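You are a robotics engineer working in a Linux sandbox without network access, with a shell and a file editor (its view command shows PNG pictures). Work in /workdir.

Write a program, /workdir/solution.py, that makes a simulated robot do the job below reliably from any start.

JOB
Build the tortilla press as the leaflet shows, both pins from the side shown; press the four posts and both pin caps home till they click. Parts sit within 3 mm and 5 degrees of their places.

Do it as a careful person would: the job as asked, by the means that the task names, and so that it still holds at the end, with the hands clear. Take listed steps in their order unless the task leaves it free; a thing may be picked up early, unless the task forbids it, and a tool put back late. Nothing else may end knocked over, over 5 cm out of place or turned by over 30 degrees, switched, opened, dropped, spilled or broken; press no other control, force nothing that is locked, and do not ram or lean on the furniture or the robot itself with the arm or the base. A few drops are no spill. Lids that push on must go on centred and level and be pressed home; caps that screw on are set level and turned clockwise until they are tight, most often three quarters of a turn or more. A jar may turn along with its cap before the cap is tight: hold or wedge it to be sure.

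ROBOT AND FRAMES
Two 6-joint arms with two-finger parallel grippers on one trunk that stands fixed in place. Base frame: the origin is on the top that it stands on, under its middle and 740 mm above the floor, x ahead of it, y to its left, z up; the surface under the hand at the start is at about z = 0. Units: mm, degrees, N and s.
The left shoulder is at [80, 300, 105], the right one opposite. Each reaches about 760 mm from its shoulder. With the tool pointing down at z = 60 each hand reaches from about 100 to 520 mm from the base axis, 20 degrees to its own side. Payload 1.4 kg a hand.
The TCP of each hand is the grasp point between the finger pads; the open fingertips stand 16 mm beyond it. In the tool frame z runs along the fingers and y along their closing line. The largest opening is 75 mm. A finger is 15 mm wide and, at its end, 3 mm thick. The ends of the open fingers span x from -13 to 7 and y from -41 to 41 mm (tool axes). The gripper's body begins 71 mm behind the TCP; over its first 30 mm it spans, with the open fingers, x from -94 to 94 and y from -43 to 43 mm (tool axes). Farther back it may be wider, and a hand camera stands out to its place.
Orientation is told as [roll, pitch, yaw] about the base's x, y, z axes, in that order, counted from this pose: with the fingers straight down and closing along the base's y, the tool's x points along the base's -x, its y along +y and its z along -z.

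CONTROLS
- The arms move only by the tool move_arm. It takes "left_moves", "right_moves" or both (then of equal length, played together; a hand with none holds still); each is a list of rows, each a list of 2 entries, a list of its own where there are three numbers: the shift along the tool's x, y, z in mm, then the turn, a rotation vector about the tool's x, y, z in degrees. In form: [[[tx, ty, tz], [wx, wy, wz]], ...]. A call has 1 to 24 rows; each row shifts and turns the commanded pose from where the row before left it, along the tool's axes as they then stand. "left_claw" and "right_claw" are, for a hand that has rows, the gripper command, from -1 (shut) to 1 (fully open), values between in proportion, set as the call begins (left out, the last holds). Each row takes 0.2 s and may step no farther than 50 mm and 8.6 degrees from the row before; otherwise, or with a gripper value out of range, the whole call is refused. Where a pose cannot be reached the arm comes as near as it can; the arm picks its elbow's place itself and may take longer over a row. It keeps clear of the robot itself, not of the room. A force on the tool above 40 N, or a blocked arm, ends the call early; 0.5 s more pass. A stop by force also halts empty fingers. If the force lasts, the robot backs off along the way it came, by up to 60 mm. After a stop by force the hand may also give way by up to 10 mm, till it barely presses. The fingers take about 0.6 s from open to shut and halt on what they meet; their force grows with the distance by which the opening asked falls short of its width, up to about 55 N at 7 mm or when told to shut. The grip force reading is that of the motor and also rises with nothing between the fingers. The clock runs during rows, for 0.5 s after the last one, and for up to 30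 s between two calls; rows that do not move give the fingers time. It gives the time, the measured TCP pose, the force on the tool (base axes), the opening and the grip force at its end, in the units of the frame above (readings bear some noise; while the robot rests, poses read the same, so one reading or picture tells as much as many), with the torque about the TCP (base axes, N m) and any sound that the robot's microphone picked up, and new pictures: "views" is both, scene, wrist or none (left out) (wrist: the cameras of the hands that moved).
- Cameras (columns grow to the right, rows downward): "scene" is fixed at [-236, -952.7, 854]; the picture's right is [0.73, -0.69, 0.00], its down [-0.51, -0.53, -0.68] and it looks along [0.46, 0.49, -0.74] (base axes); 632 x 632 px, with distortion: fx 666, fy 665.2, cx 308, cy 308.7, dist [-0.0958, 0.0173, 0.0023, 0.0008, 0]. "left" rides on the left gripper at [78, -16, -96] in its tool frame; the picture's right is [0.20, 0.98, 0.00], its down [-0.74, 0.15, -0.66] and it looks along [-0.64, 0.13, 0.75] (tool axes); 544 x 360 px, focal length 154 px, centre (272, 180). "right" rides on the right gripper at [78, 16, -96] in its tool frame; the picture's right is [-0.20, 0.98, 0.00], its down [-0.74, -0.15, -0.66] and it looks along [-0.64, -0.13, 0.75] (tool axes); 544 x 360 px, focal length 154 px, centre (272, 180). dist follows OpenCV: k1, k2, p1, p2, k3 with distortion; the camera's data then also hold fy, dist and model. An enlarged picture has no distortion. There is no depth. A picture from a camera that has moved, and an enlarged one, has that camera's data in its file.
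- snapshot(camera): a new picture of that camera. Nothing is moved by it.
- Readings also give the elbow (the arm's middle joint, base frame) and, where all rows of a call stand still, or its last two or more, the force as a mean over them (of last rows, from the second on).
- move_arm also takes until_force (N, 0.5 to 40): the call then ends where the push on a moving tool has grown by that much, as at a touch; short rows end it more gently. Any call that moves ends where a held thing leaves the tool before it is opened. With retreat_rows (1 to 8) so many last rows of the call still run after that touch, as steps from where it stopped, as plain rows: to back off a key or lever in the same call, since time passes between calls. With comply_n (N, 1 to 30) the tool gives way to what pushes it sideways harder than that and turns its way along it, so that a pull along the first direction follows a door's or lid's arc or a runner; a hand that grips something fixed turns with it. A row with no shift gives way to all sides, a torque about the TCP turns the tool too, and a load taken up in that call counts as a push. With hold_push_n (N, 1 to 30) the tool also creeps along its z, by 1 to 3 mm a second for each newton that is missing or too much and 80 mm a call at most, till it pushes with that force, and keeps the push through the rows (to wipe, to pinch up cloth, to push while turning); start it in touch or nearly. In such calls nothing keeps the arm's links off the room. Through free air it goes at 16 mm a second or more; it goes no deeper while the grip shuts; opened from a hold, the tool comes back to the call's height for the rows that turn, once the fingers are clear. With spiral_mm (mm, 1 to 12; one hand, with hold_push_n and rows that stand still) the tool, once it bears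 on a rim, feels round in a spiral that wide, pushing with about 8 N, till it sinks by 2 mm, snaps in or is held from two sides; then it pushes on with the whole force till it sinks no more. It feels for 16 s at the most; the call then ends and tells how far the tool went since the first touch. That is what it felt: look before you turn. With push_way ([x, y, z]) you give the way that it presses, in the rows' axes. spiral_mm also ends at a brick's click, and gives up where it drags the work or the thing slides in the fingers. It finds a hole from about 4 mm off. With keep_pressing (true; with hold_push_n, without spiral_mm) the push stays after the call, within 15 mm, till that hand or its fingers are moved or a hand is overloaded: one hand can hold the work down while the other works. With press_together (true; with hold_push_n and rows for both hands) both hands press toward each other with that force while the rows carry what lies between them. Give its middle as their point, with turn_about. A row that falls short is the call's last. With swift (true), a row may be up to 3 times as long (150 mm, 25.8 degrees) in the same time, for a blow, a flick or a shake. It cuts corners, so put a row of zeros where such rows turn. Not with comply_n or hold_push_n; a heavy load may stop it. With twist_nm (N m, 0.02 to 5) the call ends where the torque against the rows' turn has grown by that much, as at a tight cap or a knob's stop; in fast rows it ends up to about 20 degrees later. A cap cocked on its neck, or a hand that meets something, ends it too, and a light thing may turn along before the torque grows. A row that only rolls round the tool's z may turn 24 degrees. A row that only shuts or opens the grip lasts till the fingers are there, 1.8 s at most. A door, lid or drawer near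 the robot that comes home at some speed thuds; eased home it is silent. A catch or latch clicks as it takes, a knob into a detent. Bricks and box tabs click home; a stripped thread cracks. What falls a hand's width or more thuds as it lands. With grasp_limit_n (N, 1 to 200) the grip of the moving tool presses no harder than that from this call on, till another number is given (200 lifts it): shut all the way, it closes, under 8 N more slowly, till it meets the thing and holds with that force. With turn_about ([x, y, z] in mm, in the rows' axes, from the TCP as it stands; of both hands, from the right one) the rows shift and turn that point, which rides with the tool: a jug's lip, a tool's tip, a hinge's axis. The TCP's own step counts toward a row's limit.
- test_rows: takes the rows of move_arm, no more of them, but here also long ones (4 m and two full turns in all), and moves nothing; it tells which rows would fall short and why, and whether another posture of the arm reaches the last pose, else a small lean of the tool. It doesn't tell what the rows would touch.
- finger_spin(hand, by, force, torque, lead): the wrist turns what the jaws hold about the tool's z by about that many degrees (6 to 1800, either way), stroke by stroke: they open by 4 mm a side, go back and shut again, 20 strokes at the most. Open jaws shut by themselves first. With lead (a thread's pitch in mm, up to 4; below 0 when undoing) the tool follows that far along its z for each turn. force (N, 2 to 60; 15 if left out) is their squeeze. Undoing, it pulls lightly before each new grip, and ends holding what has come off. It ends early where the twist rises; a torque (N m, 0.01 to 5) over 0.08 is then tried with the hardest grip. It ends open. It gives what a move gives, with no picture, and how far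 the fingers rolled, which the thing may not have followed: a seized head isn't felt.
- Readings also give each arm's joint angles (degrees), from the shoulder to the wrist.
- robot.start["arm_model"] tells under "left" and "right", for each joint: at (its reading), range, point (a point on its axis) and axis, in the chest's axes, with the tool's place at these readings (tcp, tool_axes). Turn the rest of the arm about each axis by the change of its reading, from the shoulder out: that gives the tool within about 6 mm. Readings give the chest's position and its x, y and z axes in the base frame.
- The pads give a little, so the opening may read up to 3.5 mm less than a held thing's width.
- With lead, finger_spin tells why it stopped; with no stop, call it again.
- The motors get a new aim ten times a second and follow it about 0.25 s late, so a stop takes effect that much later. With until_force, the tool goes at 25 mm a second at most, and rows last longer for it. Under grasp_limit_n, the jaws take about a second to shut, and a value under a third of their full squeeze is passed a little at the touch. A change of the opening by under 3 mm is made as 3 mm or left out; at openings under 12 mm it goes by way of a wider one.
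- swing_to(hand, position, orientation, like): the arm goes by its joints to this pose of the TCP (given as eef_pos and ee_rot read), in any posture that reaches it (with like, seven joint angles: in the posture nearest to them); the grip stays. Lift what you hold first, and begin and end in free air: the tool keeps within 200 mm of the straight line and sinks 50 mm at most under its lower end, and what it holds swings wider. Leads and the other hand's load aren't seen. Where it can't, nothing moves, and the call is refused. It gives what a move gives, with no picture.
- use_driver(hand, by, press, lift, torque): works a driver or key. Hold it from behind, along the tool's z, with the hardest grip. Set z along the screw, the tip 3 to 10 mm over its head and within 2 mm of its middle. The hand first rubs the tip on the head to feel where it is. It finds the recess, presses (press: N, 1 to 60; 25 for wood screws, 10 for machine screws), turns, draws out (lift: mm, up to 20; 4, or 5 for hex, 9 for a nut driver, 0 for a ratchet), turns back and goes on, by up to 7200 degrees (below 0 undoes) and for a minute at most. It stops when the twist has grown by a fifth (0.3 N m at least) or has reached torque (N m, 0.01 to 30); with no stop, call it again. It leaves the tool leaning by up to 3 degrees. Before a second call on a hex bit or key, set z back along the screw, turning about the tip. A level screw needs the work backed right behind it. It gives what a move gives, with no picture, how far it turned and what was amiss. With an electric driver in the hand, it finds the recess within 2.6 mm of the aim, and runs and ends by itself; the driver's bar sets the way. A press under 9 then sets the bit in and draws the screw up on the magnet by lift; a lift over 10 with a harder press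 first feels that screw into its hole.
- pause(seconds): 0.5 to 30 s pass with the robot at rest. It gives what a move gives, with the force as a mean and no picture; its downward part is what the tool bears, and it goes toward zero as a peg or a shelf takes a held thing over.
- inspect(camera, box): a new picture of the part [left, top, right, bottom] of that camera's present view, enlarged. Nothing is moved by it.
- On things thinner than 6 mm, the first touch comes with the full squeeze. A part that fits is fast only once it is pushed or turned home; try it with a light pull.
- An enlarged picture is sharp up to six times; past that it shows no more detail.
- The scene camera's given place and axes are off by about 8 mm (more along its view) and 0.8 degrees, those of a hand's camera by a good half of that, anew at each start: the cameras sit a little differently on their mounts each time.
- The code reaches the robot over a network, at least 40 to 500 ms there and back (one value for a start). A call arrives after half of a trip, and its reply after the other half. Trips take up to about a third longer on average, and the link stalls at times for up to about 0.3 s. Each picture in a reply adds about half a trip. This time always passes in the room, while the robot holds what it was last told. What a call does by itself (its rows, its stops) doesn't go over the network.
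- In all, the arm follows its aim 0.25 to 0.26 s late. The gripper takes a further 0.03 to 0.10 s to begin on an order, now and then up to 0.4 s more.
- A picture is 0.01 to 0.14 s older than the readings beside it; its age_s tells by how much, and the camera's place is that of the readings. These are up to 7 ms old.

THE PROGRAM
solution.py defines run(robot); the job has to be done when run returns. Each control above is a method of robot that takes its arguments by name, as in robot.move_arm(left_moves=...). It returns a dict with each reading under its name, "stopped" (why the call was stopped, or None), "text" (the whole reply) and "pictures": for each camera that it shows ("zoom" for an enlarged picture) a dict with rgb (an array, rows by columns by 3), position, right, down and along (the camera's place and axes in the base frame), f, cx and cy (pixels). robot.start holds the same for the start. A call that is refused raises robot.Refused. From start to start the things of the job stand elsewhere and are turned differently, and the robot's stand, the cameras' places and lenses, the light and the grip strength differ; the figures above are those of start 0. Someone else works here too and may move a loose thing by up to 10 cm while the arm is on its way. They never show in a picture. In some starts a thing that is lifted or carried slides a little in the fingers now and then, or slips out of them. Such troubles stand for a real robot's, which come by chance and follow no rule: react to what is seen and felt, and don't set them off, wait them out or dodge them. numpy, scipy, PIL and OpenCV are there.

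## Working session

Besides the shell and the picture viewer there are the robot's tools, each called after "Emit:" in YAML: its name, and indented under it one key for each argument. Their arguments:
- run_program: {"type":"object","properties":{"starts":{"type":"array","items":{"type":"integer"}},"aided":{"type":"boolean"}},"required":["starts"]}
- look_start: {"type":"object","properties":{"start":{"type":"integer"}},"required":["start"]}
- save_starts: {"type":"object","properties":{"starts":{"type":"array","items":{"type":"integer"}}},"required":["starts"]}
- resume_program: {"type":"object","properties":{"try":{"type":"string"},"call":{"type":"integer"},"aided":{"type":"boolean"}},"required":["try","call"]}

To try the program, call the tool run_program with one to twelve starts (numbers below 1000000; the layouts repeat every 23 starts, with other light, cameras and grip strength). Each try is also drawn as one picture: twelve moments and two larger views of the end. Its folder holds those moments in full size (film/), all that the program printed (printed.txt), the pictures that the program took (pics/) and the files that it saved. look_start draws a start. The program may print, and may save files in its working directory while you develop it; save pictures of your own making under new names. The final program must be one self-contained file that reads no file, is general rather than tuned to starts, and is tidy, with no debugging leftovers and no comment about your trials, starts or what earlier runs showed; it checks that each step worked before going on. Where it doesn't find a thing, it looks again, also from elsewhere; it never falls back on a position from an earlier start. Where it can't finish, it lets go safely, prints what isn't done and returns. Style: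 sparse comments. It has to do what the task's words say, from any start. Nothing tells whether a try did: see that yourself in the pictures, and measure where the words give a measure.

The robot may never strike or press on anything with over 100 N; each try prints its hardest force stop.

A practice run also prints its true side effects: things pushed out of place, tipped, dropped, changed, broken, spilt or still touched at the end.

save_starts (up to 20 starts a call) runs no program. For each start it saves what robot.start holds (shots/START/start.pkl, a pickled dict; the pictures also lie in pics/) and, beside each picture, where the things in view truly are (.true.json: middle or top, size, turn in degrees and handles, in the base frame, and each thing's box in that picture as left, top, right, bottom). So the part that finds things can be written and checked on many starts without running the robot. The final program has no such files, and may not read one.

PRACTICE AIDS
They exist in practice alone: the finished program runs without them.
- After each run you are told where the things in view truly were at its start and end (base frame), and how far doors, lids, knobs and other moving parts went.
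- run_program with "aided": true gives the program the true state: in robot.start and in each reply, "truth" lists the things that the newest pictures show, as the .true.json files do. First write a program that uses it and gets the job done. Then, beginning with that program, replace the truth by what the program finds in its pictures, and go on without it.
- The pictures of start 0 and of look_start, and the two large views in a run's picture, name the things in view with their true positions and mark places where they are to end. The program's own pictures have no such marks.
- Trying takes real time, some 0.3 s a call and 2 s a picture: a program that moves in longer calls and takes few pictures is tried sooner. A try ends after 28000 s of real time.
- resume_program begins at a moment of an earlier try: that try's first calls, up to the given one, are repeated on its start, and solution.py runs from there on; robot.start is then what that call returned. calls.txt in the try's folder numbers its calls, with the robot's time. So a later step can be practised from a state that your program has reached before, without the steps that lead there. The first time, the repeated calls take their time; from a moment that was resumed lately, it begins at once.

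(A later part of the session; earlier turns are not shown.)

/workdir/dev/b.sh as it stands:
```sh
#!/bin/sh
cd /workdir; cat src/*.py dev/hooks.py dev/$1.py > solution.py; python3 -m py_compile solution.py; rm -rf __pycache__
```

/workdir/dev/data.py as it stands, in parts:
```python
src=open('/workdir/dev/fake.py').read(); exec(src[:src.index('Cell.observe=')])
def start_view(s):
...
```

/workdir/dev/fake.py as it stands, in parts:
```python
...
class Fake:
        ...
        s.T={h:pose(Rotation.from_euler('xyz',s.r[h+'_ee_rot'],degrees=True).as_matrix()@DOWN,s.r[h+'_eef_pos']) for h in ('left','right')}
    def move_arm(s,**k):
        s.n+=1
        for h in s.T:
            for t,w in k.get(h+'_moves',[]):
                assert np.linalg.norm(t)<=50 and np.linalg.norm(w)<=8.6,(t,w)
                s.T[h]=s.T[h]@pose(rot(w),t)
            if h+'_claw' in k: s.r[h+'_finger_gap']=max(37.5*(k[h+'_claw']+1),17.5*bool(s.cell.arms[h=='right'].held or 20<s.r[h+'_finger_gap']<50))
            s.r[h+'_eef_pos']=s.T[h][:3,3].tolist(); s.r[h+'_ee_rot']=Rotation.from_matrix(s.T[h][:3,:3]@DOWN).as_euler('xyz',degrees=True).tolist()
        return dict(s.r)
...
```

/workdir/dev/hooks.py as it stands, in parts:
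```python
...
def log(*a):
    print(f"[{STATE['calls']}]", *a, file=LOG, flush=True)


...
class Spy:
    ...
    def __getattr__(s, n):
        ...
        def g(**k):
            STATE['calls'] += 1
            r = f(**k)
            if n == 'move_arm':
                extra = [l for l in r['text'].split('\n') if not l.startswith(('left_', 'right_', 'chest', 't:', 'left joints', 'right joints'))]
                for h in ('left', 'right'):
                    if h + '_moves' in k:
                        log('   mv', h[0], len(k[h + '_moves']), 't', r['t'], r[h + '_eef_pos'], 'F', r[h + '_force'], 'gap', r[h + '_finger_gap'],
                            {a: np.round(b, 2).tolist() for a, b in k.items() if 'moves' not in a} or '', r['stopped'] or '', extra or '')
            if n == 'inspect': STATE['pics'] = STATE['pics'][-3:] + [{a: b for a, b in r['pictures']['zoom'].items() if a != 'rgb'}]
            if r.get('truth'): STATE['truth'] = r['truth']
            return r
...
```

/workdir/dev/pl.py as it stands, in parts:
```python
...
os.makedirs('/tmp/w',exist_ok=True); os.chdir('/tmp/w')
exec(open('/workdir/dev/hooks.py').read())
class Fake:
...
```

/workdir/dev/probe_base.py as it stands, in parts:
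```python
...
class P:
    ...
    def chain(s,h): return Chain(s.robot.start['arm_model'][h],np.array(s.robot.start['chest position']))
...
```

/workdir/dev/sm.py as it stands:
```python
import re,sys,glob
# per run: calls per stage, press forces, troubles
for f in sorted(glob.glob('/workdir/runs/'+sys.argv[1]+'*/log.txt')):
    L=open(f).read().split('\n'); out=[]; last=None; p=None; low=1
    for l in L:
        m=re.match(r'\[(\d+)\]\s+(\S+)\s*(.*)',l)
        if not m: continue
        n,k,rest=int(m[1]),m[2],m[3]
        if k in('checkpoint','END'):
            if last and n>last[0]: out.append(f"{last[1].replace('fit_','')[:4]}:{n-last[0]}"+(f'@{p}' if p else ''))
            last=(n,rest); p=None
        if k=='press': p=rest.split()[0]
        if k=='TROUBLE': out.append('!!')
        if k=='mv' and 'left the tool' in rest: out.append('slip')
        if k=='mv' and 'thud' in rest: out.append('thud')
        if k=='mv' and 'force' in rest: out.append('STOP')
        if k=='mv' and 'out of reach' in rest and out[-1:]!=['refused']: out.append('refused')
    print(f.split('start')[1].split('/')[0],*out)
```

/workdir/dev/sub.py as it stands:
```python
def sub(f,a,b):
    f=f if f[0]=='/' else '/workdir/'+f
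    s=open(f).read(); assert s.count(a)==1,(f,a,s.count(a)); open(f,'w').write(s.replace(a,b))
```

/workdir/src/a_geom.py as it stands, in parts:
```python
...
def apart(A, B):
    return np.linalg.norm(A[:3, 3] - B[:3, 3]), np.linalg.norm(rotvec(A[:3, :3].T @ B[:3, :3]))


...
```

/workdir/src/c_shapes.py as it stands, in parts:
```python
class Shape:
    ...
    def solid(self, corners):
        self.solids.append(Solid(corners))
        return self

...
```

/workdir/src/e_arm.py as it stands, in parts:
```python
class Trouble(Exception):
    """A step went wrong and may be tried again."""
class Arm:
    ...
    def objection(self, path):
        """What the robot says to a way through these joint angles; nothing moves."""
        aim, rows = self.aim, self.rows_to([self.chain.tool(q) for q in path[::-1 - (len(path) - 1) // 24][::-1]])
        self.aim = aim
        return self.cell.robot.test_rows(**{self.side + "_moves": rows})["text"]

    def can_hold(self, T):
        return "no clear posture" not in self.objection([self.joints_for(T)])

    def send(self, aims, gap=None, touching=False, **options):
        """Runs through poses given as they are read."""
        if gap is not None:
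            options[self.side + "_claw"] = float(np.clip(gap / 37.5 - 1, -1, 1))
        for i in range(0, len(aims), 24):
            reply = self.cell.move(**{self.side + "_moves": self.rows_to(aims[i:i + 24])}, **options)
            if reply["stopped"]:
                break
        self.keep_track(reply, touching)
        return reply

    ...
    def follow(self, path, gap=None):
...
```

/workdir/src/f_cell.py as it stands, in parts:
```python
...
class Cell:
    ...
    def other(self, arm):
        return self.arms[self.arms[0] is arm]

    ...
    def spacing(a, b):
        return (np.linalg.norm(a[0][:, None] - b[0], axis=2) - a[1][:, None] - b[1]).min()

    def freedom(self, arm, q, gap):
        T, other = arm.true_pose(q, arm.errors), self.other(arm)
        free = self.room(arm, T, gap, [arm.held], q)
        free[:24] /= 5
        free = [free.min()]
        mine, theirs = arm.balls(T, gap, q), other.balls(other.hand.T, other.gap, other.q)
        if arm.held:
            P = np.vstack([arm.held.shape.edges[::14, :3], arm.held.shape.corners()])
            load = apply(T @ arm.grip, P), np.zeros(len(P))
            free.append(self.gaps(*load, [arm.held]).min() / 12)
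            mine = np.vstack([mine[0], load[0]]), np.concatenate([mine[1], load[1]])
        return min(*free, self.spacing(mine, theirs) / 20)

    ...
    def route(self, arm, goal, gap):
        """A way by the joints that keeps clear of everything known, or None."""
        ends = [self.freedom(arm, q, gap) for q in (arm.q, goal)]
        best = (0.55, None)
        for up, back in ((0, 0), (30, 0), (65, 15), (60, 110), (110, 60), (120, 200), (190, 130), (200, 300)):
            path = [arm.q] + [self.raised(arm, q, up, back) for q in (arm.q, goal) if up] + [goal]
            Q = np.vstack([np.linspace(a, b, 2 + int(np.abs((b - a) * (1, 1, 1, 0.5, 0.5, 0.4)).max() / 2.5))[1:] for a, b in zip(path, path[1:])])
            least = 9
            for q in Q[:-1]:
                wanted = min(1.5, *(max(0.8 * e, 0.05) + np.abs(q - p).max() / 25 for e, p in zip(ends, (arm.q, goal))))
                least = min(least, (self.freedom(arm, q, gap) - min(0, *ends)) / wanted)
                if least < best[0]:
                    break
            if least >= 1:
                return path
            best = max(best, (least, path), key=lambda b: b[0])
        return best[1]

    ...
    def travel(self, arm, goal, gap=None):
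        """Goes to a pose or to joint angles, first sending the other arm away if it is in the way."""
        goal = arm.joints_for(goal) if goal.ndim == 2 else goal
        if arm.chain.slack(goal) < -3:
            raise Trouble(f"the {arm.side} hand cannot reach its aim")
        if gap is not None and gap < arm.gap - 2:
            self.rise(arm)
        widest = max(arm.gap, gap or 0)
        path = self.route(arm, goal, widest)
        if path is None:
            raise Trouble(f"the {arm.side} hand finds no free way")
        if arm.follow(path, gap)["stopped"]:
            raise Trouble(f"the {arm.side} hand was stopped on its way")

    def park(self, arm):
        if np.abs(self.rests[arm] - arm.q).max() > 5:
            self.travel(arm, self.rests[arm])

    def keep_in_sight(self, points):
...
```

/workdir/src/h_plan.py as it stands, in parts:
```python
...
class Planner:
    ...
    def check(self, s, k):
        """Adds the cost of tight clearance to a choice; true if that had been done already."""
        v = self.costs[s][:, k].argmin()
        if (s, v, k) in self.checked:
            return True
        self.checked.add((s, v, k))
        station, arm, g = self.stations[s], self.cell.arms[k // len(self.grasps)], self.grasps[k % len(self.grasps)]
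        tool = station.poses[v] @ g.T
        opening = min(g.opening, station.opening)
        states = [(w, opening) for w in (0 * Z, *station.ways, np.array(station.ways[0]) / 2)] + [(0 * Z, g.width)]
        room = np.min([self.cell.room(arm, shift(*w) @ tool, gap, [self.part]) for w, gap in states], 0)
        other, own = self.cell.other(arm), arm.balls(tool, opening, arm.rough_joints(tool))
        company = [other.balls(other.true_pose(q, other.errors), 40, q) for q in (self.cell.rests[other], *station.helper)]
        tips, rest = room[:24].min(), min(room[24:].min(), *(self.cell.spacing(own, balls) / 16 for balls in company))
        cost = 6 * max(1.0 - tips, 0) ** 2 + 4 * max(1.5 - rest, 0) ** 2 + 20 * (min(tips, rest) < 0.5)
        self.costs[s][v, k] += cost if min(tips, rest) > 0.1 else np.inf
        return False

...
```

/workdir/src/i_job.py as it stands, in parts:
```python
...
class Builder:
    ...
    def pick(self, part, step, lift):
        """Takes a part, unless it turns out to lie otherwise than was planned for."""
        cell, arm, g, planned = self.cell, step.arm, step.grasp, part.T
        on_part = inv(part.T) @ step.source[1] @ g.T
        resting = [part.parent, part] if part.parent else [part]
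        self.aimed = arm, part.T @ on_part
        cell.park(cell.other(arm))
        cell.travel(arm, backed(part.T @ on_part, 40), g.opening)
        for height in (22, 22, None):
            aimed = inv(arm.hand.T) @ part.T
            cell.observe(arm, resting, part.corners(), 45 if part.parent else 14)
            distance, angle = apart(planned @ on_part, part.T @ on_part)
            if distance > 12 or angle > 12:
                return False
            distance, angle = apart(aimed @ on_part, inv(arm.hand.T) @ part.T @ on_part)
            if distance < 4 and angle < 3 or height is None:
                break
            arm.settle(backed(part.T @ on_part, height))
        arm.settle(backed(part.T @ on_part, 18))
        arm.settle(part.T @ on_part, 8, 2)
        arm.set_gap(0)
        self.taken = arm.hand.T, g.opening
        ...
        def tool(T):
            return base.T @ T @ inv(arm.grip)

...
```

```bash
cd /workdir; python3 - <<'E'
exec(open('dev/sub.py').read())
sub('src/e_arm.py','''            if reply["stopped"]:
                break
        self.keep_track''','''            if reply["stopped"] or "out of reach" in reply["text"]:
                break
        self.keep_track''')
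sub('src/f_cell.py','''self.spacing(mine, theirs) / 20)''','''self.spacing(mine, theirs) / 30)''')
sub('src/f_cell.py','''            if least >= 1:
                return path
            best = max(best, (least, path), key=lambda b: b[0])
''','''            if least > best[0] and "would meet" not in arm.objection(Q):
                best = least, path
            if best[0] >= 1:
                break
''')
sub('src/f_cell.py','''        """Goes to a pose or to joint angles, first sending the other arm away if it is in the way."""''','''        """Goes to a pose or to joint angles."""''')
sub('src/f_cell.py','''        if arm.follow(path, gap)["stopped"]:
            raise Trouble(f"the {arm.side} hand was stopped on its way")

    def park(self, arm):
        if np.abs(self.rests[arm] - arm.q).max() > 5:
            self.travel(arm, self.rests[arm])
''','''        if arm.follow(path, gap)["stopped"] or apart(arm.read, arm.chain.tool(goal))[0] > 25:
            raise Trouble(f"the {arm.side} hand was stopped on its way")

    def park(self, arm):
        """Sends an arm to wait; the other one goes first if it bars the way."""
        if np.abs(self.rests[arm] - arm.q).max() > 5:
            try:
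                self.travel(arm, self.rests[arm])
            except Trouble:
                for mover in (self.other(arm), arm):
                    self.travel(mover, self.rests[mover])
''')
sub('src/h_plan.py','''self.cell.spacing(own, balls) / 16 for''','''self.cell.spacing(own, balls) / 24 for''')
sub('src/h_plan.py','''        self.costs[s][v, k] += cost if min(tips, rest) > 0.1 else np.inf
''','''        cramped = min(np.linalg.norm(tool[:2, 3] - solid.centre[:2]) for solid in self.cell.stand.shape.solids) < 220
        self.costs[s][v, k] += cost if min(tips, rest) > 0.1 and (not cramped or arm.can_hold(tool)) else np.inf
''')
sub('src/i_job.py','''            if distance > 12 or angle > 12:
                return False''','''            if distance > 12 or angle > 12 or not arm.can_hold(part.T @ on_part):
                return False''')
sub('src/i_job.py','''        """Takes a part, unless it turns out to lie otherwise than was planned for."""''','''        """Takes a part, unless a close look shows that the plan does not suit it."""''')
sub('dev/fake.py','''    def move_arm(s,**k):''','''    def test_rows(s,**k):
        assert all(len(v)<=24 for v in k.values())
        return dict(text='every row is in reach')
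    def move_arm(s,**k):''')
sub('dev/hooks.py','''            if n == 'inspect':''','''            if n == 'test_rows' and ('meet' in r['text'] or 'no clear' in r['text']): log('   test', *[(a[0], len(b)) for a, b in k.items()], r['text'][-150:])
            if n == 'inspect':''')
E
cat dev/sub.py; sed -n '/def route/,/def rise/p' src/f_cell.py; timeout 560 sh dev/fk.sh
```

```text
def sub(f,a,b):
    f=f if f[0]=='/' else '/workdir/'+f
    s=open(f).read(); assert s.count(a)==1,(f,a,s.count(a)); open(f,'w').write(s.replace(a,b))
    def route(self, arm, goal, gap):
        """A way by the joints that keeps clear of everything known, or None."""
        ends = [self.freedom(arm, q, gap) for q in (arm.q, goal)]
        best = (0.55, None)
        for up, back in ((0, 0), (30, 0), (65, 15), (60, 110), (110, 60), (120, 200), (190, 130), (200, 300)):
            path = [arm.q] + [self.raised(arm, q, up, back) for q in (arm.q, goal) if up] + [goal]
            Q = np.vstack([np.linspace(a, b, 2 + int(np.abs((b - a) * (1, 1, 1, 0.5, 0.5, 0.4)).max() / 2.5))[1:] for a, b in zip(path, path[1:])])
            least = 9
            for q in Q[:-1]:
                wanted = min(1.5, *(max(0.8 * e, 0.05) + np.abs(q - p).max() / 25 for e, p in zip(ends, (arm.q, goal))))
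                least = min(least, (self.freedom(arm, q, gap) - min(0, *ends)) / wanted)
                if least < best[0]:
                    break
            if least > best[0] and "would meet" not in arm.objection(Q):
                best = least, path
            if best[0] >= 1:
                break
        return best[1]

    def rise(self, arm):
0 [ 289. -369.] [55, -115] 20s lid 7 r-5>-5 | pin 14 r-16>-7 | cap 21 r-15>0,l-45>-60 br-14 | lever 7 r-5>-5 | pin 14 r-16>-5 | cap 21 r-30>0,l-55>-55 br-18
1 [345. -28.] [130, -55] 26s lid 16 l0>0,r-20>-20 | pin 9 r15>5 | cap 16 r0>-15,l-40>-40 br11 | lever 16 l0>0,l-20>-20 | pin 11 r16>5 | cap 16 r0>-15,l-40>-40 br10
2 [ 346. -217.] [55, -55] 22s lid 7 r-5>-5 | pin 12 r21>16 | cap 17 r0>0,l-45>-50 br11 | lever 8 r-15>-15 | pin 12 r21>18 | cap 16 r0>0,l-40>-40 br-11
3 [345.  71.] [55, -70] 26s lid 14 l0>0,l-10>-10 | pin 8 r-15>-18 | cap 19 r0>-45,l-45>-45 br19 | lever 7 l-10>-10 | pin 8 r-10>-10 | cap 18 r0>-45,l-40>-40 br10
4 [340.  70.] [55, -115] 22s lid 7 l-10>-10 | pin 8 r-15>-18 | cap 19 r0>-30,l-40>-42 br19 | lever 7 l-10>-10 | pin 8 r-10>-10 | cap 17 r0>-30,l-40>-40 br10
5 [359.  68.] [55, -55] 31s lid 15 l0>0,l-10>-10 | pin 8 r-20>-22 | cap 19 r0>-45,l-45>-46 br21 | lever 7 l-15>-15 | pin 8 r-10>-10 | cap 18 r0>-45,l-40>-40 br10
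6 [ 358. -328.] [55, -55] 19s lid 7 r-5>-5 | pin 13 r15>10 | cap 20 r-15>0,l-45>-60 br-18 | lever 7 r-5>-5 | pin 13 r15>5 | cap 18 r-15>0,l-45>-45 br-14
7 [357.  23.] [55, -55] 28s lid 15 l0>0,l-15>-15 | pin 8 r-15>-18 | cap 17 r0>-30,l-40>-40 br-18 | lever 8 l-15>-15 | pin 8 r-15>-15 | cap 17 r0>-30,l-40>-40 br10
8 [ 318. -221.] [55, -55] 20s lid 7 r-5>-5 | pin 12 r21>16 | cap 16 r0>0,l-40>-46 br-11 | lever 8 r-20>-20 | pin 12 r21>21 | cap 16 r0>0,l-40>-40 br-14
9 [343. -10.] [55, -55] 22s lid 11 l-15>-15 | pin 8 r15>10 | cap 16 r0>-15,l-40>-40 br-14 | lever 8 l-20>-20 | pin 9 r15>0 | cap 16 r0>-15,l-40>-40 br10
10 [340.  70.] [55, -55] 24s lid 7 l-10>-10 | pin 8 r-15>-18 | cap 19 r0>-30,l-40>-42 br19 | lever 7 l-10>-10 | pin 8 r-15>-15 | cap 18 r0>-30,l-40>-40 br10
11 [340.  70.] [55, -55] 22s lid 7 l-10>-10 | pin 8 r-15>-18 | cap 19 r0>-30,l-40>-42 br19 | lever 7 l-10>-10 | pin 8 r-10>-10 | cap 17 r0>-30,l-40>-40 br10
12 [ 340. -330.] [55, -130] 21s lid 7 r-5>-5 | pin 15 r-18>-11 | cap 19 r-30>0,l-45>-57 br-14 | lever 9 r-25>-25 | pin 15 r-18>-10 | cap 19 r-30>0,l-45>-45 br-14
13 [340.  70.] [55, -55] 21s lid 7 l-10>-10 | pin 8 r-15>-18 | cap 19 r0>-30,l-40>-42 br19 | lever 7 l-10>-10 | pin 8 r-10>-10 | cap 17 r0>-30,l-40>-40 br10
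14 [297. -17.] [55, -55] 22s lid 8 l-15>-15 | pin 8 r15>5 | cap 16 r0>0,l-40>-41 br10 | lever 15 l-10>-10,l-15>-15 | pin 9 r15>0 | cap 16 r0>0,l-40>-40 br10
15 [ 340. -130.] [55, -55] 23s lid 7 r-10>-10 | pin 11 r25>20 | cap 17 r0>0,l-40>-40 br11 | lever 13 r-35>-35 | pin 11 r25>22 | cap 16 r0>0,l-40>-40 br10
16 [356.  81.] [130, -55] 28s lid 14 l0>0,l-10>-10 | pin 8 r-20>-22 | cap 19 r0>-45,l-40>-41 br21 | lever 7 l-10>-10 | pin 8 r-10>-10 | cap 18 r0>-45,l-40>-40 br10
17 [340.  20.] [55, -70] 20s lid 8 l-15>-15 | pin 8 r-10>-14 | cap 17 r0>-30,l-40>-40 br-14 | lever 8 l-15>-15 | pin 8 r-5>-5 | cap 17 r0>-30,l-40>-40 br10
18 [ 337. -238.] [55, -55] 21s lid 7 r-5>-5 | pin 12 r21>16 | cap 17 r0>0,l-45>-52 br11 | lever 9 r-20>-20 | pin 12 r21>21 | cap 16 r0>0,l-40>-40 br-14
19 [340. -30.] [55, -55] 22s lid 8 l-20>-20 | pin 8 r15>5 | cap 16 r0>-15,l-40>-40 br11 | lever 10 l-20>-20 | pin 9 r15>0 | cap 16 r0>-15,l-40>-40 br10
20 [ 328. -121.] [55, -55] 20s lid 7 r-10>-10 | pin 10 r16>5 | cap 16 r0>0,l-40>-40 br-11 | lever 10 r-30>-30 | pin 11 r29>27 | cap 16 r0>0,l-40>-40 br10
21 [300.  93.] [130, -55] 29s lid 14 l0>0,l-5>-5 | pin 15 r0>4,l-11>-15 | cap 18 r0>-15,r-40>-40 bl10 | lever 16 l-20>-20,l-5>-5 | pin 15 r0>4,l-11>-16 | cap 19 r0>-30,r-40>-40 bl11
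22 [334.  31.] [55, -55] 22s lid 15 l0>0,l-15>-15 | pin 8 r-15>-16 | cap 17 r0>-30,l-40>-40 br-14 | lever 7 l-15>-15 | pin 8 r-10>-10 | cap 17 r0>-30,l-40>-40 br10
```

```bash
cd /workdir; sh dev/b.sh full; : > /tmp/mem.txt
```

```text
(no output)
```

Emit:
run_program:
  starts: [67,60,71,72,73,74,76,77,79,80,82,84]

```text
start 67: the program ran to its end; ended at 1048 s after 708 calls; force stops 0; side effects: none; picture: runs/029_start67/film.png
truly, at the start (base frame, mm): press base middle [300.0, 93.0, 14.0], turned 88.0 degrees; press lid middle [249.0, 313.0, 21.0], turned -105.0 degrees; press lever middle [557.0, 275.0, 25.0], turned -93.0 degrees; hinge pin middle [233.0, -260.0, 22.0], turned -3.0 degrees; hinge pin middle [288.0, -262.0, 22.0], turned -3.0 degrees; short post middle [415.0, -71.0, 8.0], turned 125.0 degrees; short post middle [127.0, -74.0, 8.0], turned 162.0 degrees; tall post middle [438.0, -284.0, 8.0], turned 159.0 degrees; tall post middle [32.0, -140.0, 8.0], turned 163.0 degrees; pin cap middle [342.0, -225.0, 17.0], turned 178.0 degrees; pin cap middle [340.0, -285.0, 17.0], turned 178.0 degrees; pin board middle [288.0, -258.0, 11.0], turned -92.0 degrees; cactus jelly jar middle [320.0, 495.0, 41.0], turned -90.0 degrees; post rack middle [255.0, -95.0, 10.0], turned -90.0 degrees; cactus jelly jar middle [210.0, 495.0, 41.0], turned -90.0 degrees; tortilla press leaflet middle [602.0, -84.0, 133.0], turned -89.0 degrees
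truly, at the end (base frame, mm): press base middle [301.0, 92.0, 14.0], turned 89.0 degrees; press lid middle [288.0, 91.0, 48.0], turned 89.0 degrees; press lever middle [291.0, 92.0, 94.0], turned 89.0 degrees; hinge pin middle [405.0, 91.0, 81.0], turned 179.0 degrees; hinge pin middle [201.0, 96.0, 56.0], turned 178.0 degrees; short post middle [201.0, 70.0, 42.0], turned 89.0 degrees; short post middle [201.0, 117.0, 42.0], turned 89.0 degrees; tall post middle [405.0, 113.0, 54.0], turned -91.0 degrees; tall post middle [405.0, 66.0, 54.0], turned -91.0 degrees; pin cap middle [200.0, 53.0, 56.0], turned -1.0 degrees; pin cap middle [404.0, 48.0, 81.0], turned -1.0 degrees; pin board middle [287.0, -258.0, 11.0], turned -93.0 degrees; cactus jelly jar middle [210.0, 495.0, 41.0], turned -90.0 degrees; post rack middle [255.0, -95.0, 10.0], turned -90.0 degrees
The press is built.

start 60: the program ran to its end; ended at 905 s after 696 calls; force stops 0; side effects: none; picture: runs/029_start60/film.png
truly, at the start (base frame, mm): press base middle [297.0, -17.0, 14.0], turned -89.0 degrees; press lid middle [242.0, 235.0, 21.0], turned -91.0 degrees; press lever middle [502.0, 240.0, 25.0], turned 25.0 degrees; hinge pin middle [199.0, -368.0, 22.0], turned 2.0 degrees; hinge pin middle [254.0, -365.0, 22.0], turned 2.0 degrees; short post middle [148.0, -226.0, 8.0], turned 109.0 degrees; short post middle [227.0, -257.0, 8.0], turned -60.0 degrees; tall post middle [425.0, -280.0, 8.0], turned 59.0 degrees; tall post middle [79.0, -86.0, 8.0], turned -148.0 degrees; pin cap middle [305.0, -324.0, 17.0], turned -178.0 degrees; pin cap middle [308.0, -384.0, 17.0], turned -178.0 degrees; cactus jelly jar middle [320.0, 395.0, 41.0], turned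 -90.0 degrees; pin board middle [254.0, -361.0, 11.0], turned -88.0 degrees; post rack middle [258.0, -190.0, 10.0], turned -90.0 degrees; cactus jelly jar middle [210.0, 395.0, 41.0], turned -90.0 degrees; tortilla press leaflet middle [596.0, -124.0, 133.0], turned -90.0 degrees
truly, at the end (base frame, mm): press base middle [298.0, -16.0, 14.0], turned -88.0 degrees; press lid middle [311.0, -16.0, 48.0], turned -88.0 degrees; press lever middle [308.0, -15.0, 94.0], turned -88.0 degrees; hinge pin middle [194.0, -21.0, 81.0], turned -178.0 degrees; hinge pin middle [398.0, -15.0, 56.0], turned -179.0 degrees; short post middle [399.0, -37.0, 42.0], turned -88.0 degrees; short post middle [397.0, 10.0, 42.0], turned -89.0 degrees; tall post middle [195.0, -43.0, 54.0], turned -88.0 degrees; tall post middle [193.0, 5.0, 54.0], turned 92.0 degrees; pin cap middle [397.0, 28.0, 56.0], turned -180.0 degrees; pin cap middle [193.0, 22.0, 81.0], turned -178.0 degrees; pin board middle [255.0, -361.0, 11.0], turned -87.0 degrees; post rack middle [258.0, -190.0, 10.0], turned -90.0 degrees; cactus jelly jar middle [210.0, 395.0, 41.0], turned -90.0 degrees
The press is built.

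start 71: the program ran to its end; ended at 1139 s after 733 calls; force stops 0; side effects: none; picture: runs/029_start71/film.png
truly, at the start (base frame, mm): press base middle [346.0, -217.0, 14.0], turned -91.0 degrees; press lid middle [221.0, 40.0, 21.0], turned -82.0 degrees; press lever middle [384.0, 34.0, 25.0], turned -1.0 degrees; hinge pin middle [245.0, -544.0, 22.0], turned -6.0 degrees; hinge pin middle [300.0, -549.0, 22.0], turned -6.0 degrees; short post middle [70.0, -591.0, 8.0], turned -46.0 degrees; short post middle [475.0, -356.0, 8.0], turned 54.0 degrees; tall post middle [385.0, -374.0, 8.0], turned 171.0 degrees; tall post middle [461.0, -478.0, 8.0], turned 131.0 degrees; pin cap middle [356.0, -516.0, 17.0], turned 174.0 degrees; pin cap middle [350.0, -576.0, 17.0], turned 174.0 degrees; cactus jelly jar middle [320.0, 195.0, 41.0], turned -90.0 degrees; gift crate middle [347.0, 365.0, 20.0], turned -90.0 degrees; pin board middle [300.0, -545.0, 11.0], turned -96.0 degrees; post rack middle [255.0, -395.0, 10.0], turned -90.0 degrees; cactus jelly jar middle [210.0, 195.0, 41.0], turned -90.0 degrees
truly, at the end (base frame, mm): press base middle [347.0, -213.0, 14.0], turned -88.0 degrees; press lid middle [360.0, -212.0, 48.0], turned -88.0 degrees; press lever middle [357.0, -212.0, 94.0], turned -89.0 degrees; hinge pin middle [243.0, -217.0, 81.0], turned 2.0 degrees; hinge pin middle [447.0, -212.0, 56.0], turned 2.0 degrees; short post middle [448.0, -234.0, 42.0], turned -88.0 degrees; short post middle [446.0, -186.0, 42.0], turned -88.0 degrees; tall post middle [242.0, -192.0, 54.0], turned -89.0 degrees; tall post middle [244.0, -239.0, 54.0], turned 92.0 degrees; pin cap middle [446.0, -169.0, 56.0],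 turned -178.0 degrees; pin cap middle [241.0, -174.0, 81.0], turned -178.0 degrees; post rack middle [255.0, -395.0, 10.0], turned -90.0 degrees; pin board middle [298.0, -545.0, 11.0], turned -96.0 degrees; gift crate middle [347.0, 365.0, 20.0], turned -90.0 degrees; cactus jelly jar middle [320.0, 195.0, 41.0], turned -90.0 degrees
Trouble: the right hand was stopped on its way.
Trouble: the tall post is not seen where it was expected.
The press is built.

start 72: the program ran to its end; ended at 1040 s after 653 calls; force stops 0; side effects: none; picture: runs/029_start72/film.png
truly, at the start (base frame, mm): press base middle [345.0, 71.0, 14.0], turned -93.0 degrees; press lid middle [271.0, 305.0, 21.0], turned 48.0 degrees; press lever middle [449.0, 351.0, 25.0], turned 8.0 degrees; hinge pin middle [315.0, -247.0, 22.0], turned -11.0 degrees; hinge pin middle [369.0, -258.0, 22.0], turned -11.0 degrees; short post middle [134.0, -226.0, 8.0], turned 86.0 degrees; short post middle [157.0, -29.0, 8.0], turned 176.0 degrees; tall post middle [113.0, -94.0, 8.0], turned 174.0 degrees; tall post middle [148.0, 30.0, 8.0], turned -12.0 degrees; pin cap middle [428.0, -230.0, 17.0], turned 169.0 degrees; pin cap middle [416.0, -289.0, 17.0], turned 169.0 degrees; pin board middle [369.0, -254.0, 11.0], turned -101.0 degrees; cactus jelly jar middle [320.0, 495.0, 41.0], turned -90.0 degrees; post rack middle [255.0, -95.0, 10.0], turned -90.0 degrees; cactus jelly jar middle [210.0, 495.0, 41.0], turned -90.0 degrees; tortilla press leaflet middle [605.0, 22.0, 133.0], turned -92.0 degrees
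truly, at the end (base frame, mm): press base middle [345.0, 72.0, 14.0], turned -93.0 degrees; press lid middle [357.0, 71.0, 48.0], turned -93.0 degrees; press lever middle [355.0, 72.0, 94.0], turned -93.0 degrees; hinge pin middle [444.0, 66.0, 56.0], turned 177.0 degrees; hinge pin middle [241.0, 75.0, 81.0], turned -3.0 degrees; short post middle [443.0, 44.0, 42.0], turned 87.0 degrees; short post middle [446.0, 91.0, 42.0], turned -93.0 degrees; tall post middle [240.0, 54.0, 54.0], turned 87.0 degrees; tall post middle [242.0, 101.0, 54.0], turned 88.0 degrees; pin cap middle [446.0, 109.0, 56.0], turned 177.0 degrees; pin cap middle [243.0, 118.0, 81.0], turned 177.0 degrees; cactus jelly jar middle [210.0, 495.0, 41.0], turned -90.0 degrees; pin board middle [369.0, -254.0, 11.0], turned -101.0 degrees; cactus jelly jar middle [320.0, 495.0, 41.0], turned -90.0 degrees; gift crate middle [347.0, 665.0, 20.0], turned -90.0 degrees
The press is built.

start 73: the program ran to its end; ended at 987 s after 707 calls; force stops 0; side effects: none; picture: runs/029_start73/film.png
truly, at the start (base frame, mm): press base middle [340.0, 70.0, 14.0], turned -90.0 degrees; press lid middle [307.0, 336.0, 21.0], turned 15.0 degrees; press lever middle [466.0, 318.0, 25.0], turned -1.0 degrees; hinge pin middle [239.0, -266.0, 22.0], turned 0.0 degrees; hinge pin middle [294.0, -266.0, 22.0], turned 0.0 degrees; short post middle [423.0, -159.0, 8.0], turned -117.0 degrees; short post middle [125.0, -147.0, 8.0], turned 108.0 degrees; tall post middle [136.0, 21.0, 8.0], turned -161.0 degrees; tall post middle [389.0, -65.0, 8.0], turned -156.0 degrees; pin cap middle [346.0, -227.0, 17.0], turned -180.0 degrees; pin cap middle [346.0, -287.0, 17.0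], turned -180.0 degrees; pin board middle [293.0, -262.0, 11.0], turned -90.0 degrees; cactus jelly jar middle [320.0, 495.0, 41.0], turned -90.0 degrees; post rack middle [255.0, -95.0, 10.0], turned -90.0 degrees; cactus jelly jar middle [210.0, 495.0, 41.0], turned -90.0 degrees; tortilla press leaflet middle [599.0, 78.0, 133.0], turned -90.0 degrees
truly, at the end (base frame, mm): press base middle [340.0, 70.0, 14.0], turned -90.0 degrees; press lid middle [352.0, 70.0, 48.0], turned -90.0 degrees; press lever middle [350.0, 70.0, 94.0], turned -90.0 degrees; hinge pin middle [235.0, 68.0, 81.0], turned 0.0 degrees; hinge pin middle [440.0, 68.0, 56.0], turned -180.0 degrees; short post middle [440.0, 94.0, 42.0], turned 90.0 degrees; short post middle [440.0, 46.0, 42.0], turned -90.0 degrees; tall post middle [236.0, 46.0, 54.0], turned 90.0 degrees; tall post middle [236.0, 94.0, 54.0], turned 90.0 degrees; pin cap middle [440.0, 111.0, 56.0], turned -180.0 degrees; pin cap middle [235.0, 111.0, 81.0], turned -180.0 degrees; cactus jelly jar middle [210.0, 495.0, 41.0], turned -90.0 degrees; cactus jelly jar middle [320.0, 495.0, 41.0], turned -90.0 degrees; gift crate middle [347.0, 665.0, 20.0], turned -90.0 degrees; pin board middle [293.0, -262.0, 11.0], turned -90.0 degrees
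The press is built.

start 74: the program ran to its end; ended at 871 s after 639 calls; force stops 0; side effects: none; picture: runs/029_start74/film.png
truly, at the start (base frame, mm): press base middle [359.0, 68.0, 14.0], turned -91.0 degrees; press lid middle [251.0, 283.0, 21.0], turned 99.0 degrees; press lever middle [456.0, 343.0, 25.0], turned 9.0 degrees; hinge pin middle [223.0, -242.0, 22.0], turned -6.0 degrees; hinge pin middle [278.0, -247.0, 22.0], turned -6.0 degrees; short post middle [130.0, -203.0, 8.0], turned 36.0 degrees; short post middle [435.0, -125.0, 8.0], turned -163.0 degrees; tall post middle [123.0, 84.0, 8.0], turned -141.0 degrees; tall post middle [107.0, -52.0, 8.0], turned 117.0 degrees; pin cap middle [334.0, -214.0, 17.0], turned 174.0 degrees; pin cap middle [328.0, -274.0, 17.0], turned 174.0 degrees; pin board middle [278.0, -243.0, 11.0], turned -96.0 degrees; cactus jelly jar middle [320.0, 495.0, 41.0], turned -90.0 degrees; post rack middle [255.0, -95.0, 10.0], turned -90.0 degrees; cactus jelly jar middle [210.0, 495.0, 41.0], turned -90.0 degrees; tortilla press leaflet middle [604.0, 40.0, 133.0], turned -90.0 degrees
truly, at the end (base frame, mm): press base middle [359.0, 68.0, 14.0], turned -91.0 degrees; press lid middle [372.0, 68.0, 48.0], turned -91.0 degrees; press lever middle [369.0, 68.0, 95.0], turned -91.0 degrees; hinge pin middle [255.0, 67.0, 81.0], turned -1.0 degrees; hinge pin middle [460.0, 64.0, 56.0], turned 179.0 degrees; short post middle [459.0, 43.0, 42.0], turned 89.0 degrees; short post middle [459.0, 90.0, 42.0], turned 89.0 degrees; tall post middle [256.0, 93.0, 54.0], turned 89.0 degrees; tall post middle [255.0, 46.0, 54.0], turned -91.0 degrees; pin cap middle [460.0, 108.0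, 56.0], turned 179.0 degrees; pin cap middle [255.0, 110.0, 81.0], turned 179.0 degrees; cactus jelly jar middle [210.0, 495.0, 41.0], turned -90.0 degrees; cactus jelly jar middle [320.0, 495.0, 41.0], turned -90.0 degrees; gift crate middle [347.0, 665.0, 20.0], turned -90.0 degrees; pin board middle [278.0, -243.0, 11.0], turned -96.0 degrees
Trouble: the tall post is not seen where it was expected.
The press is built.

start 76: the program ran to its end; ended at 1027 s after 800 calls; force stops 0; side effects: none; picture: runs/029_start76/film.png
truly, at the start (base frame, mm): press base middle [357.0, 23.0, 14.0], turned -88.0 degrees; press lid middle [306.0, 275.0, 21.0], turned 21.0 degrees; press lever middle [460.0, 287.0, 25.0], turned -4.0 degrees; hinge pin middle [230.0, -301.0, 22.0], turned -6.0 degrees; hinge pin middle [284.0, -306.0, 22.0], turned -6.0 degrees; short post middle [123.0, -159.0, 8.0], turned 92.0 degrees; short post middle [433.0, -241.0, 8.0], turned 130.0 degrees; tall post middle [91.0, -58.0, 8.0], turned -74.0 degrees; tall post middle [153.0, 35.0, 8.0], turned -58.0 degrees; pin cap middle [341.0, -272.0, 17.0], turned 175.0 degrees; pin cap middle [335.0, -332.0, 17.0], turned 175.0 degrees; pin board middle [284.0, -302.0, 11.0], turned -96.0 degrees; cactus jelly jar middle [320.0, 445.0, 41.0], turned -90.0 degrees; post rack middle [255.0, -145.0, 10.0], turned -90.0 degrees; cactus jelly jar middle [210.0, 445.0, 41.0], turned -90.0 degrees; gift crate middle [347.0, 615.0, 20.0], turned -90.0 degrees
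truly, at the end (base frame, mm): press base middle [357.0, 23.0, 14.0], turned -88.0 degrees; press lid middle [370.0, 24.0, 48.0], turned -88.0 degrees; press lever middle [368.0, 23.0, 94.0], turned -88.0 degrees; hinge pin middle [253.0, 17.0, 81.0], turned 1.0 degrees; hinge pin middle [457.0, 25.0, 56.0], turned -178.0 degrees; short post middle [458.0, 3.0, 42.0], turned -88.0 degrees; short post middle [456.0, 51.0, 42.0], turned -88.0 degrees; tall post middle [254.0, -4.0, 54.0], turned 92.0 degrees; tall post middle [252.0, 43.0, 54.0], turned 92.0 degrees; pin cap middle [456.0, 68.0, 56.0], turned -178.0 degrees; pin cap middle [252.0, 60.0, 81.0], turned -178.0 degrees; cactus jelly jar middle [210.0, 445.0, 41.0], turned -90.0 degrees; cactus jelly jar middle [320.0, 445.0, 41.0], turned -90.0 degrees; gift crate middle [347.0, 615.0, 20.0], turned -90.0 degrees; pin board middle [283.0, -302.0, 11.0], turned -96.0 degrees; post rack middle [255.0, -145.0, 10.0], turned -90.0 degrees
Trouble: the pin does not go through.
The press is built.

start 77: the program ran to its end; ended at 1090 s after 697 calls; force stops 0; side effects: none; picture: runs/029_start77/film.png
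truly, at the start (base frame, mm): press base middle [318.0, -221.0, 14.0], turned -93.0 degrees; press lid middle [226.0, 31.0, 21.0], turned -76.0 degrees; press lever middle [418.0, 27.0, 25.0], turned 3.0 degrees; hinge pin middle [231.0, -549.0, 22.0], turned 0.0 degrees; hinge pin middle [286.0, -549.0, 22.0], turned 0.0 degrees; short post middle [92.0, -468.0, 8.0], turned 106.0 degrees; short post middle [472.0, -502.0, 8.0], turned 35.0 degrees; tall post middle [416.0, -374.0, 8.0], turned -152.0 degrees; tall post middle [153.0, -425.0, 8.0], turned -97.0 degrees; pin cap middle [338.0, -510.0, 17.0], turned -180.0 degrees; pin cap middle [338.0, -570.0, 17.0], turned -180.0 degrees; cactus jelly jar middle [320.0, 195.0, 41.0], turned -90.0 degrees; gift crate middle [347.0, 365.0, 20.0], turned -90.0 degrees; cactus jelly jar middle [210.0, 195.0, 41.0], turned -90.0 degrees; pin board middle [285.0, -545.0, 11.0], turned -90.0 degrees; post rack middle [241.0, -385.0, 10.0], turned -92.0 degrees
truly, at the end (base frame, mm): press base middle [318.0, -221.0, 14.0], turned -93.0 degrees; press lid middle [330.0, -221.0, 48.0], turned -93.0 degrees; press lever middle [328.0, -221.0, 94.0], turned -94.0 degrees; hinge pin middle [214.0, -217.0, 81.0], turned -3.0 degrees; hinge pin middle [417.0, -229.0, 56.0], turned -3.0 degrees; short post middle [416.0, -251.0, 42.0], turned 86.0 degrees; short post middle [419.0, -203.0, 42.0], turned 87.0 degrees; tall post middle [215.0, -191.0, 54.0], turned -93.0 degrees; tall post middle [212.0, -238.0, 54.0], turned -93.0 degrees; pin cap middle [419.0, -186.0, 56.0], turned 177.0 degrees; pin cap middle [216.0, -174.0, 81.0], turned 177.0 degrees; post rack middle [241.0, -385.0, 10.0], turned -92.0 degrees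; pin board middle [286.0, -545.0, 11.0], turned -90.0 degrees; gift crate middle [347.0, 365.0, 20.0], turned -90.0 degrees; cactus jelly jar middle [210.0, 195.0, 41.0], turned -90.0 degrees; cactus jelly jar middle [320.0, 195.0, 41.0], turned -90.0 degrees
Trouble: the base is not seen where it was expected.
The press is built.

start 79: the program ran to its end; ended at 1074 s after 705 calls; force stops 0; side effects: none; picture: runs/029_start79/film.png
truly, at the start (base frame, mm): press base middle [340.0, 70.0, 14.0], turned -90.0 degrees; press lid middle [256.0, 321.0, 21.0], turned -169.0 degrees; press lever middle [474.0, 344.0, 25.0], turned -1.0 degrees; hinge pin middle [245.0, -260.0, 22.0], turned 1.0 degrees; hinge pin middle [300.0, -259.0, 22.0], turned 1.0 degrees; short post middle [406.0, 209.0, 8.0], turned 151.0 degrees; short post middle [145.0, -96.0, 8.0], turned 77.0 degrees; tall post middle [53.0, -113.0, 8.0], turned -40.0 degrees; tall post middle [426.0, -90.0, 8.0], turned -1.0 degrees; pin cap middle [352.0, -220.0, 17.0], turned -179.0 degrees; pin cap middle [353.0, -280.0, 17.0], turned -179.0 degrees; pin board middle [299.0, -255.0, 11.0], turned -89.0 degrees; cactus jelly jar middle [320.0, 495.0, 41.0], turned -90.0 degrees; tortilla press leaflet middle [605.0, 139.0, 133.0], turned -90.0 degrees; post rack middle [255.0, -95.0, 10.0], turned -90.0 degrees; cactus jelly jar middle [210.0, 495.0, 41.0], turned -90.0 degrees
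truly, at the end (base frame, mm): press base middle [340.0, 71.0, 14.0], turned -90.0 degrees; press lid middle [353.0, 70.0, 48.0], turned -90.0 degrees; press lever middle [350.0, 71.0, 94.0], turned -90.0 degrees; hinge pin middle [236.0, 69.0, 81.0], turned 0.0 degrees; hinge pin middle [440.0, 69.0, 56.0], turned 180.0 degrees; short post middle [440.0, 94.0, 42.0], turned 90.0 degrees; short post middle [440.0, 47.0, 42.0], turned 90.0 degrees; tall post middle [236.0, 47.0, 54.0], turned 90.0 degrees; tall post middle [236.0, 95.0, 54.0], turned -90.0 degrees; pin cap middle [441.0, 112.0, 56.0], turned 180.0 degrees; pin cap middle [236.0, 112.0, 81.0], turned -180.0 degrees; cactus jelly jar middle [210.0, 495.0, 41.0], turned -90.0 degrees; cactus jelly jar middle [320.0, 495.0, 41.0], turned -90.0 degrees; gift crate middle [347.0, 665.0, 20.0], turned -90.0 degrees
The press is built.

start 80: the program ran to its end; ended at 893 s after 666 calls; force stops 0; side effects: none; picture: runs/029_start80/film.png
truly, at the start (base frame, mm): press base middle [340.0, 70.0, 14.0], turned -90.0 degrees; press lid middle [340.0, 326.0, 21.0], turned 3.0 degrees; press lever middle [460.0, 320.0, 25.0], turned 0.0 degrees; hinge pin middle [203.0, -237.0, 22.0], turned 0.0 degrees; hinge pin middle [258.0, -238.0, 22.0], turned 0.0 degrees; short post middle [204.0, 227.0, 8.0], turned 165.0 degrees; short post middle [145.0, 151.0, 8.0], turned 138.0 degrees; tall post middle [391.0, -98.0, 8.0], turned -81.0 degrees; tall post middle [415.0, -209.0, 8.0], turned -104.0 degrees; pin cap middle [311.0, -199.0, 17.0], turned 180.0 degrees; pin cap middle [310.0, -259.0, 17.0], turned 180.0 degrees; pin board middle [257.0, -234.0, 11.0], turned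 -90.0 degrees; cactus jelly jar middle [320.0, 495.0, 41.0], turned -90.0 degrees; post rack middle [255.0, -95.0, 10.0], turned -90.0 degrees; cactus jelly jar middle [210.0, 495.0, 41.0], turned -90.0 degrees; tortilla press leaflet middle [597.0, 43.0, 133.0], turned -91.0 degrees
truly, at the end (base frame, mm): press base middle [340.0, 71.0, 14.0], turned -90.0 degrees; press lid middle [352.0, 71.0, 48.0], turned -90.0 degrees; press lever middle [350.0, 71.0, 94.0], turned -90.0 degrees; hinge pin middle [236.0, 69.0, 81.0], turned 0.0 degrees; hinge pin middle [440.0, 69.0, 56.0], turned -180.0 degrees; short post middle [440.0, 95.0, 42.0], turned 90.0 degrees; short post middle [440.0, 47.0, 42.0], turned -90.0 degrees; tall post middle [236.0, 94.0, 54.0], turned -90.0 degrees; tall post middle [236.0, 47.0, 54.0], turned -90.0 degrees; pin cap middle [440.0, 112.0, 56.0], turned 180.0 degrees; pin cap middle [236.0, 112.0, 81.0], turned -180.0 degrees; cactus jelly jar middle [320.0, 495.0, 41.0], turned -90.0 degrees; gift crate middle [347.0, 665.0, 20.0], turned -90.0 degrees; pin board middle [258.0, -234.0, 11.0], turned -90.0 degrees
Trouble: the short post is not seen where it was expected.
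The press is built.

start 82: the program ran to its end; ended at 900 s after 594 calls; force stops 0; side effects: none; picture: runs/029_start82/film.png
truly, at the start (base frame, mm): press base middle [340.0, 70.0, 14.0], turned -90.0 degrees; press lid middle [290.0, 314.0, 21.0], turned -2.0 degrees; press lever middle [425.0, 349.0, 25.0], turned 2.0 degrees; hinge pin middle [186.0, -273.0, 22.0], turned 5.0 degrees; hinge pin middle [240.0, -268.0, 22.0], turned 5.0 degrees; short post middle [155.0, 196.0, 8.0], turned -51.0 degrees; short post middle [126.0, -93.0, 8.0], turned 45.0 degrees; tall post middle [469.0, -247.0, 8.0], turned -49.0 degrees; tall post middle [139.0, 40.0, 8.0], turned -137.0 degrees; pin cap middle [290.0, -225.0, 17.0], turned -175.0 degrees; pin cap middle [295.0, -285.0, 17.0], turned -175.0 degrees; pin board middle [240.0, -265.0, 11.0], turned -85.0 degrees; cactus jelly jar middle [320.0, 495.0, 41.0], turned -90.0 degrees; post rack middle [255.0, -95.0, 10.0], turned -90.0 degrees; cactus jelly jar middle [210.0, 495.0, 41.0], turned -90.0 degrees; tortilla press leaflet middle [595.0, 33.0, 133.0], turned -89.0 degrees
truly, at the end (base frame, mm): press base middle [340.0, 70.0, 14.0], turned -90.0 degrees; press lid middle [353.0, 70.0, 48.0], turned -90.0 degrees; press lever middle [350.0, 70.0, 94.0], turned -90.0 degrees; hinge pin middle [236.0, 68.0, 81.0], turned -180.0 degrees; hinge pin middle [440.0, 69.0, 56.0], turned -180.0 degrees; short post middle [440.0, 94.0, 42.0], turned 90.0 degrees; short post middle [440.0, 47.0, 42.0], turned -90.0 degrees; tall post middle [236.0, 46.0, 54.0], turned -89.0 degrees; tall post middle [236.0, 93.0, 54.0], turned 91.0 degrees; pin cap middle [440.0,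 112.0, 56.0], turned -180.0 degrees; pin cap middle [236.0, 111.0, 81.0], turned 180.0 degrees; cactus jelly jar middle [210.0, 495.0, 41.0], turned -90.0 degrees; cactus jelly jar middle [320.0, 495.0, 41.0], turned -90.0 degrees; gift crate middle [347.0, 665.0, 20.0], turned -90.0 degrees; pin board middle [239.0, -265.0, 11.0], turned -86.0 degrees; post rack middle [255.0, -95.0, 10.0], turned -90.0 degrees
The press is built.

start 84: the program ran to its end; ended at 813 s after 634 calls; force stops 0; side effects: none; picture: runs/029_start84/film.png
truly, at the start (base frame, mm): press base middle [340.0, -130.0, 14.0], turned -90.0 degrees; press lid middle [239.0, 98.0, 21.0], turned -39.0 degrees; press lever middle [426.0, 146.0, 25.0], turned 3.0 degrees; hinge pin middle [201.0, -456.0, 22.0], turned 7.0 degrees; hinge pin middle [256.0, -449.0, 22.0], turned 7.0 degrees; short post middle [441.0, -419.0, 8.0], turned 141.0 degrees; short post middle [142.0, -71.0, 8.0], turned 160.0 degrees; tall post middle [347.0, -296.0, 8.0], turned 78.0 degrees; tall post middle [437.0, -273.0, 8.0], turned 48.0 degrees; pin cap middle [303.0, -404.0, 17.0], turned -172.0 degrees; pin cap middle [311.0, -463.0, 17.0], turned -172.0 degrees; cactus jelly jar middle [320.0, 295.0, 41.0], turned -90.0 degrees; pin board middle [255.0, -445.0, 11.0], turned -82.0 degrees; cactus jelly jar middle [210.0, 295.0, 41.0], turned -90.0 degrees; gift crate middle [347.0, 465.0, 20.0], turned -90.0 degrees; post rack middle [255.0, -295.0, 10.0], turned -90.0 degrees
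truly, at the end (base frame, mm): press base middle [340.0, -129.0, 14.0], turned -90.0 degrees; press lid middle [352.0, -128.0, 48.0], turned -90.0 degrees; press lever middle [351.0, -129.0, 94.0], turned -90.0 degrees; hinge pin middle [236.0, -131.0, 81.0], turned 0.0 degrees; hinge pin middle [439.0, -131.0, 56.0], turned 0.0 degrees; short post middle [440.0, -153.0, 42.0], turned 90.0 degrees; short post middle [440.0, -106.0, 42.0], turned -90.0 degrees; tall post middle [236.0, -105.0, 54.0], turned -90.0 degrees; tall post middle [236.0, -153.0, 54.0], turned -89.0 degrees; pin cap middle [439.0, -88.0, 56.0], turned 180.0 degrees; pin cap middle [236.0, -88.0, 81.0], turned -180.0 degrees; pin board middle [255.0, -445.0, 11.0], turned -83.0 degrees; gift crate middle [347.0, 465.0, 20.0], turned -90.0 degrees; cactus jelly jar middle [210.0, 295.0, 41.0], turned -90.0 degrees; cactus jelly jar middle [320.0, 295.0, 41.0], turned -90.0 degrees; post rack middle [255.0, -295.0, 10.0], turned -90.0 degrees
The press is built.
```

```bash
cd /workdir; sort -k2 -n /tmp/mem.txt | tail -1; rm -rf /tmp/src_bak4; cp -r src /tmp/src_bak4; cp -r src dev/src_029; ls runs/029_start71; python3 dev/sm.py 029; grep -c "test" runs/029*/log.txt | tr '\n' ' '
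```

```text
02:52:10 2818 2.78
calls.txt
cp_0119_fit_post.pkl
cp_0172_fit_post.pkl
cp_0220_fit_post.pkl
cp_0239_fit_post.pkl
cp_0298_fit_post.pkl
cp_0360_fit_post.pkl
cp_0420_lay.pkl
cp_0453_fit_pin.pkl
cp_0508_fit_cap.pkl
cp_0570_review.pkl
cp_0579_lay.pkl
cp_0624_fit_pin.pkl
cp_0662_fit_cap.pkl
cp_0722_review.pkl
cp_0731_lay.pkl
film
film.png
log.txt
obs
pics
printed.txt
solution.py
60 post:60@18 post:60@14 post:62@6 post:50@14 lay:42 pin:42 cap:63@34 revi:10 lay:55 pin:60 cap:95@18 revi:10 lay:2
67 post:47@6 post:60@14 post:95@22 post:61@18 lay:56 pin:62 cap:60@26 revi:9 lay:58 pin:61 cap:66@26 revi:9 lay:2
71 post:53@22 post:48@14 slip !! post:19 post:59@22 slip !! refused post:62 post:60@18 lay:33 pin:55 cap:62@22 revi:9 lay:45 pin:38 cap:60@18 revi:9 lay:2
72 post:56@18 post:74@18 post:54@14 post:57@22 lay:61 pin:38 cap:74@18 revi:10 lay:55 pin:47 cap:80@30 revi:10 lay:2
73 post:66@22 post:62@22 post:64@22 post:75@18 lay:38 pin:38 cap:66@26 revi:9 lay:32 pin:39 cap:75@22 revi:9 lay:2
74 post:63@14 post:73@14 slip !! post:29 post:50@18 post:51@14 lay:67 pin:36 cap:62@22 revi:9 lay:36 pin:39 cap:62@30 revi:9 lay:2
76 post:65@10 post:75@14 post:46@18 post:69@14 lay:53 pin:48 cap:74@26 revi:9 lay:36 !! pin:112 revi:5 lay:16 cap:67@22 revi:9 lay:2
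77 post:59@14 post:48@14 post:60@22 post:46@14 lay:30 pin:40 cap:59@18 revi:9 lay:32 pin:34 !! cap:41 cap:103@26 revi:10 lay:3
79 post:60@18 post:68@18 post:47@14 post:95@10 refused lay:64 pin:40 cap:80@26 revi:10 lay:51 pin:43 cap:84@26 revi:10 lay:2
80 post:69@26 !! post:26 post:52@22 post:43@22 post:48@10 lay:42 pin:43 cap:83@30 revi:9 lay:34 pin:39 cap:81@26 revi:9 lay:2
82 post:82@14 post:73@14 post:47@10 post:45@14 lay:40 pin:36 cap:65@30 revi:9 lay:39 pin:42 cap:61@18 revi:9 lay:2
84 post:72@18 post:59@6 post:62@18 post:44@10 lay:34 pin:47 cap:69@26 revi:10 lay:45 pin:41 cap:62@30 revi:9 lay:2
runs/029_start60/log.txt:44 runs/029_start67/log.txt:27 runs/029_start71/log.txt:0 runs/029_start72/log.txt:11 runs/029_start73/log.txt:12 runs/029_start74/log.txt:11 runs/029_start76/log.txt:6 runs/029_start77/log.txt:33 runs/029_start79/log.txt:21 runs/029_start80/log.txt:19 runs/029_start82/log.txt:16 runs/029_start84/log.txt:0 
```

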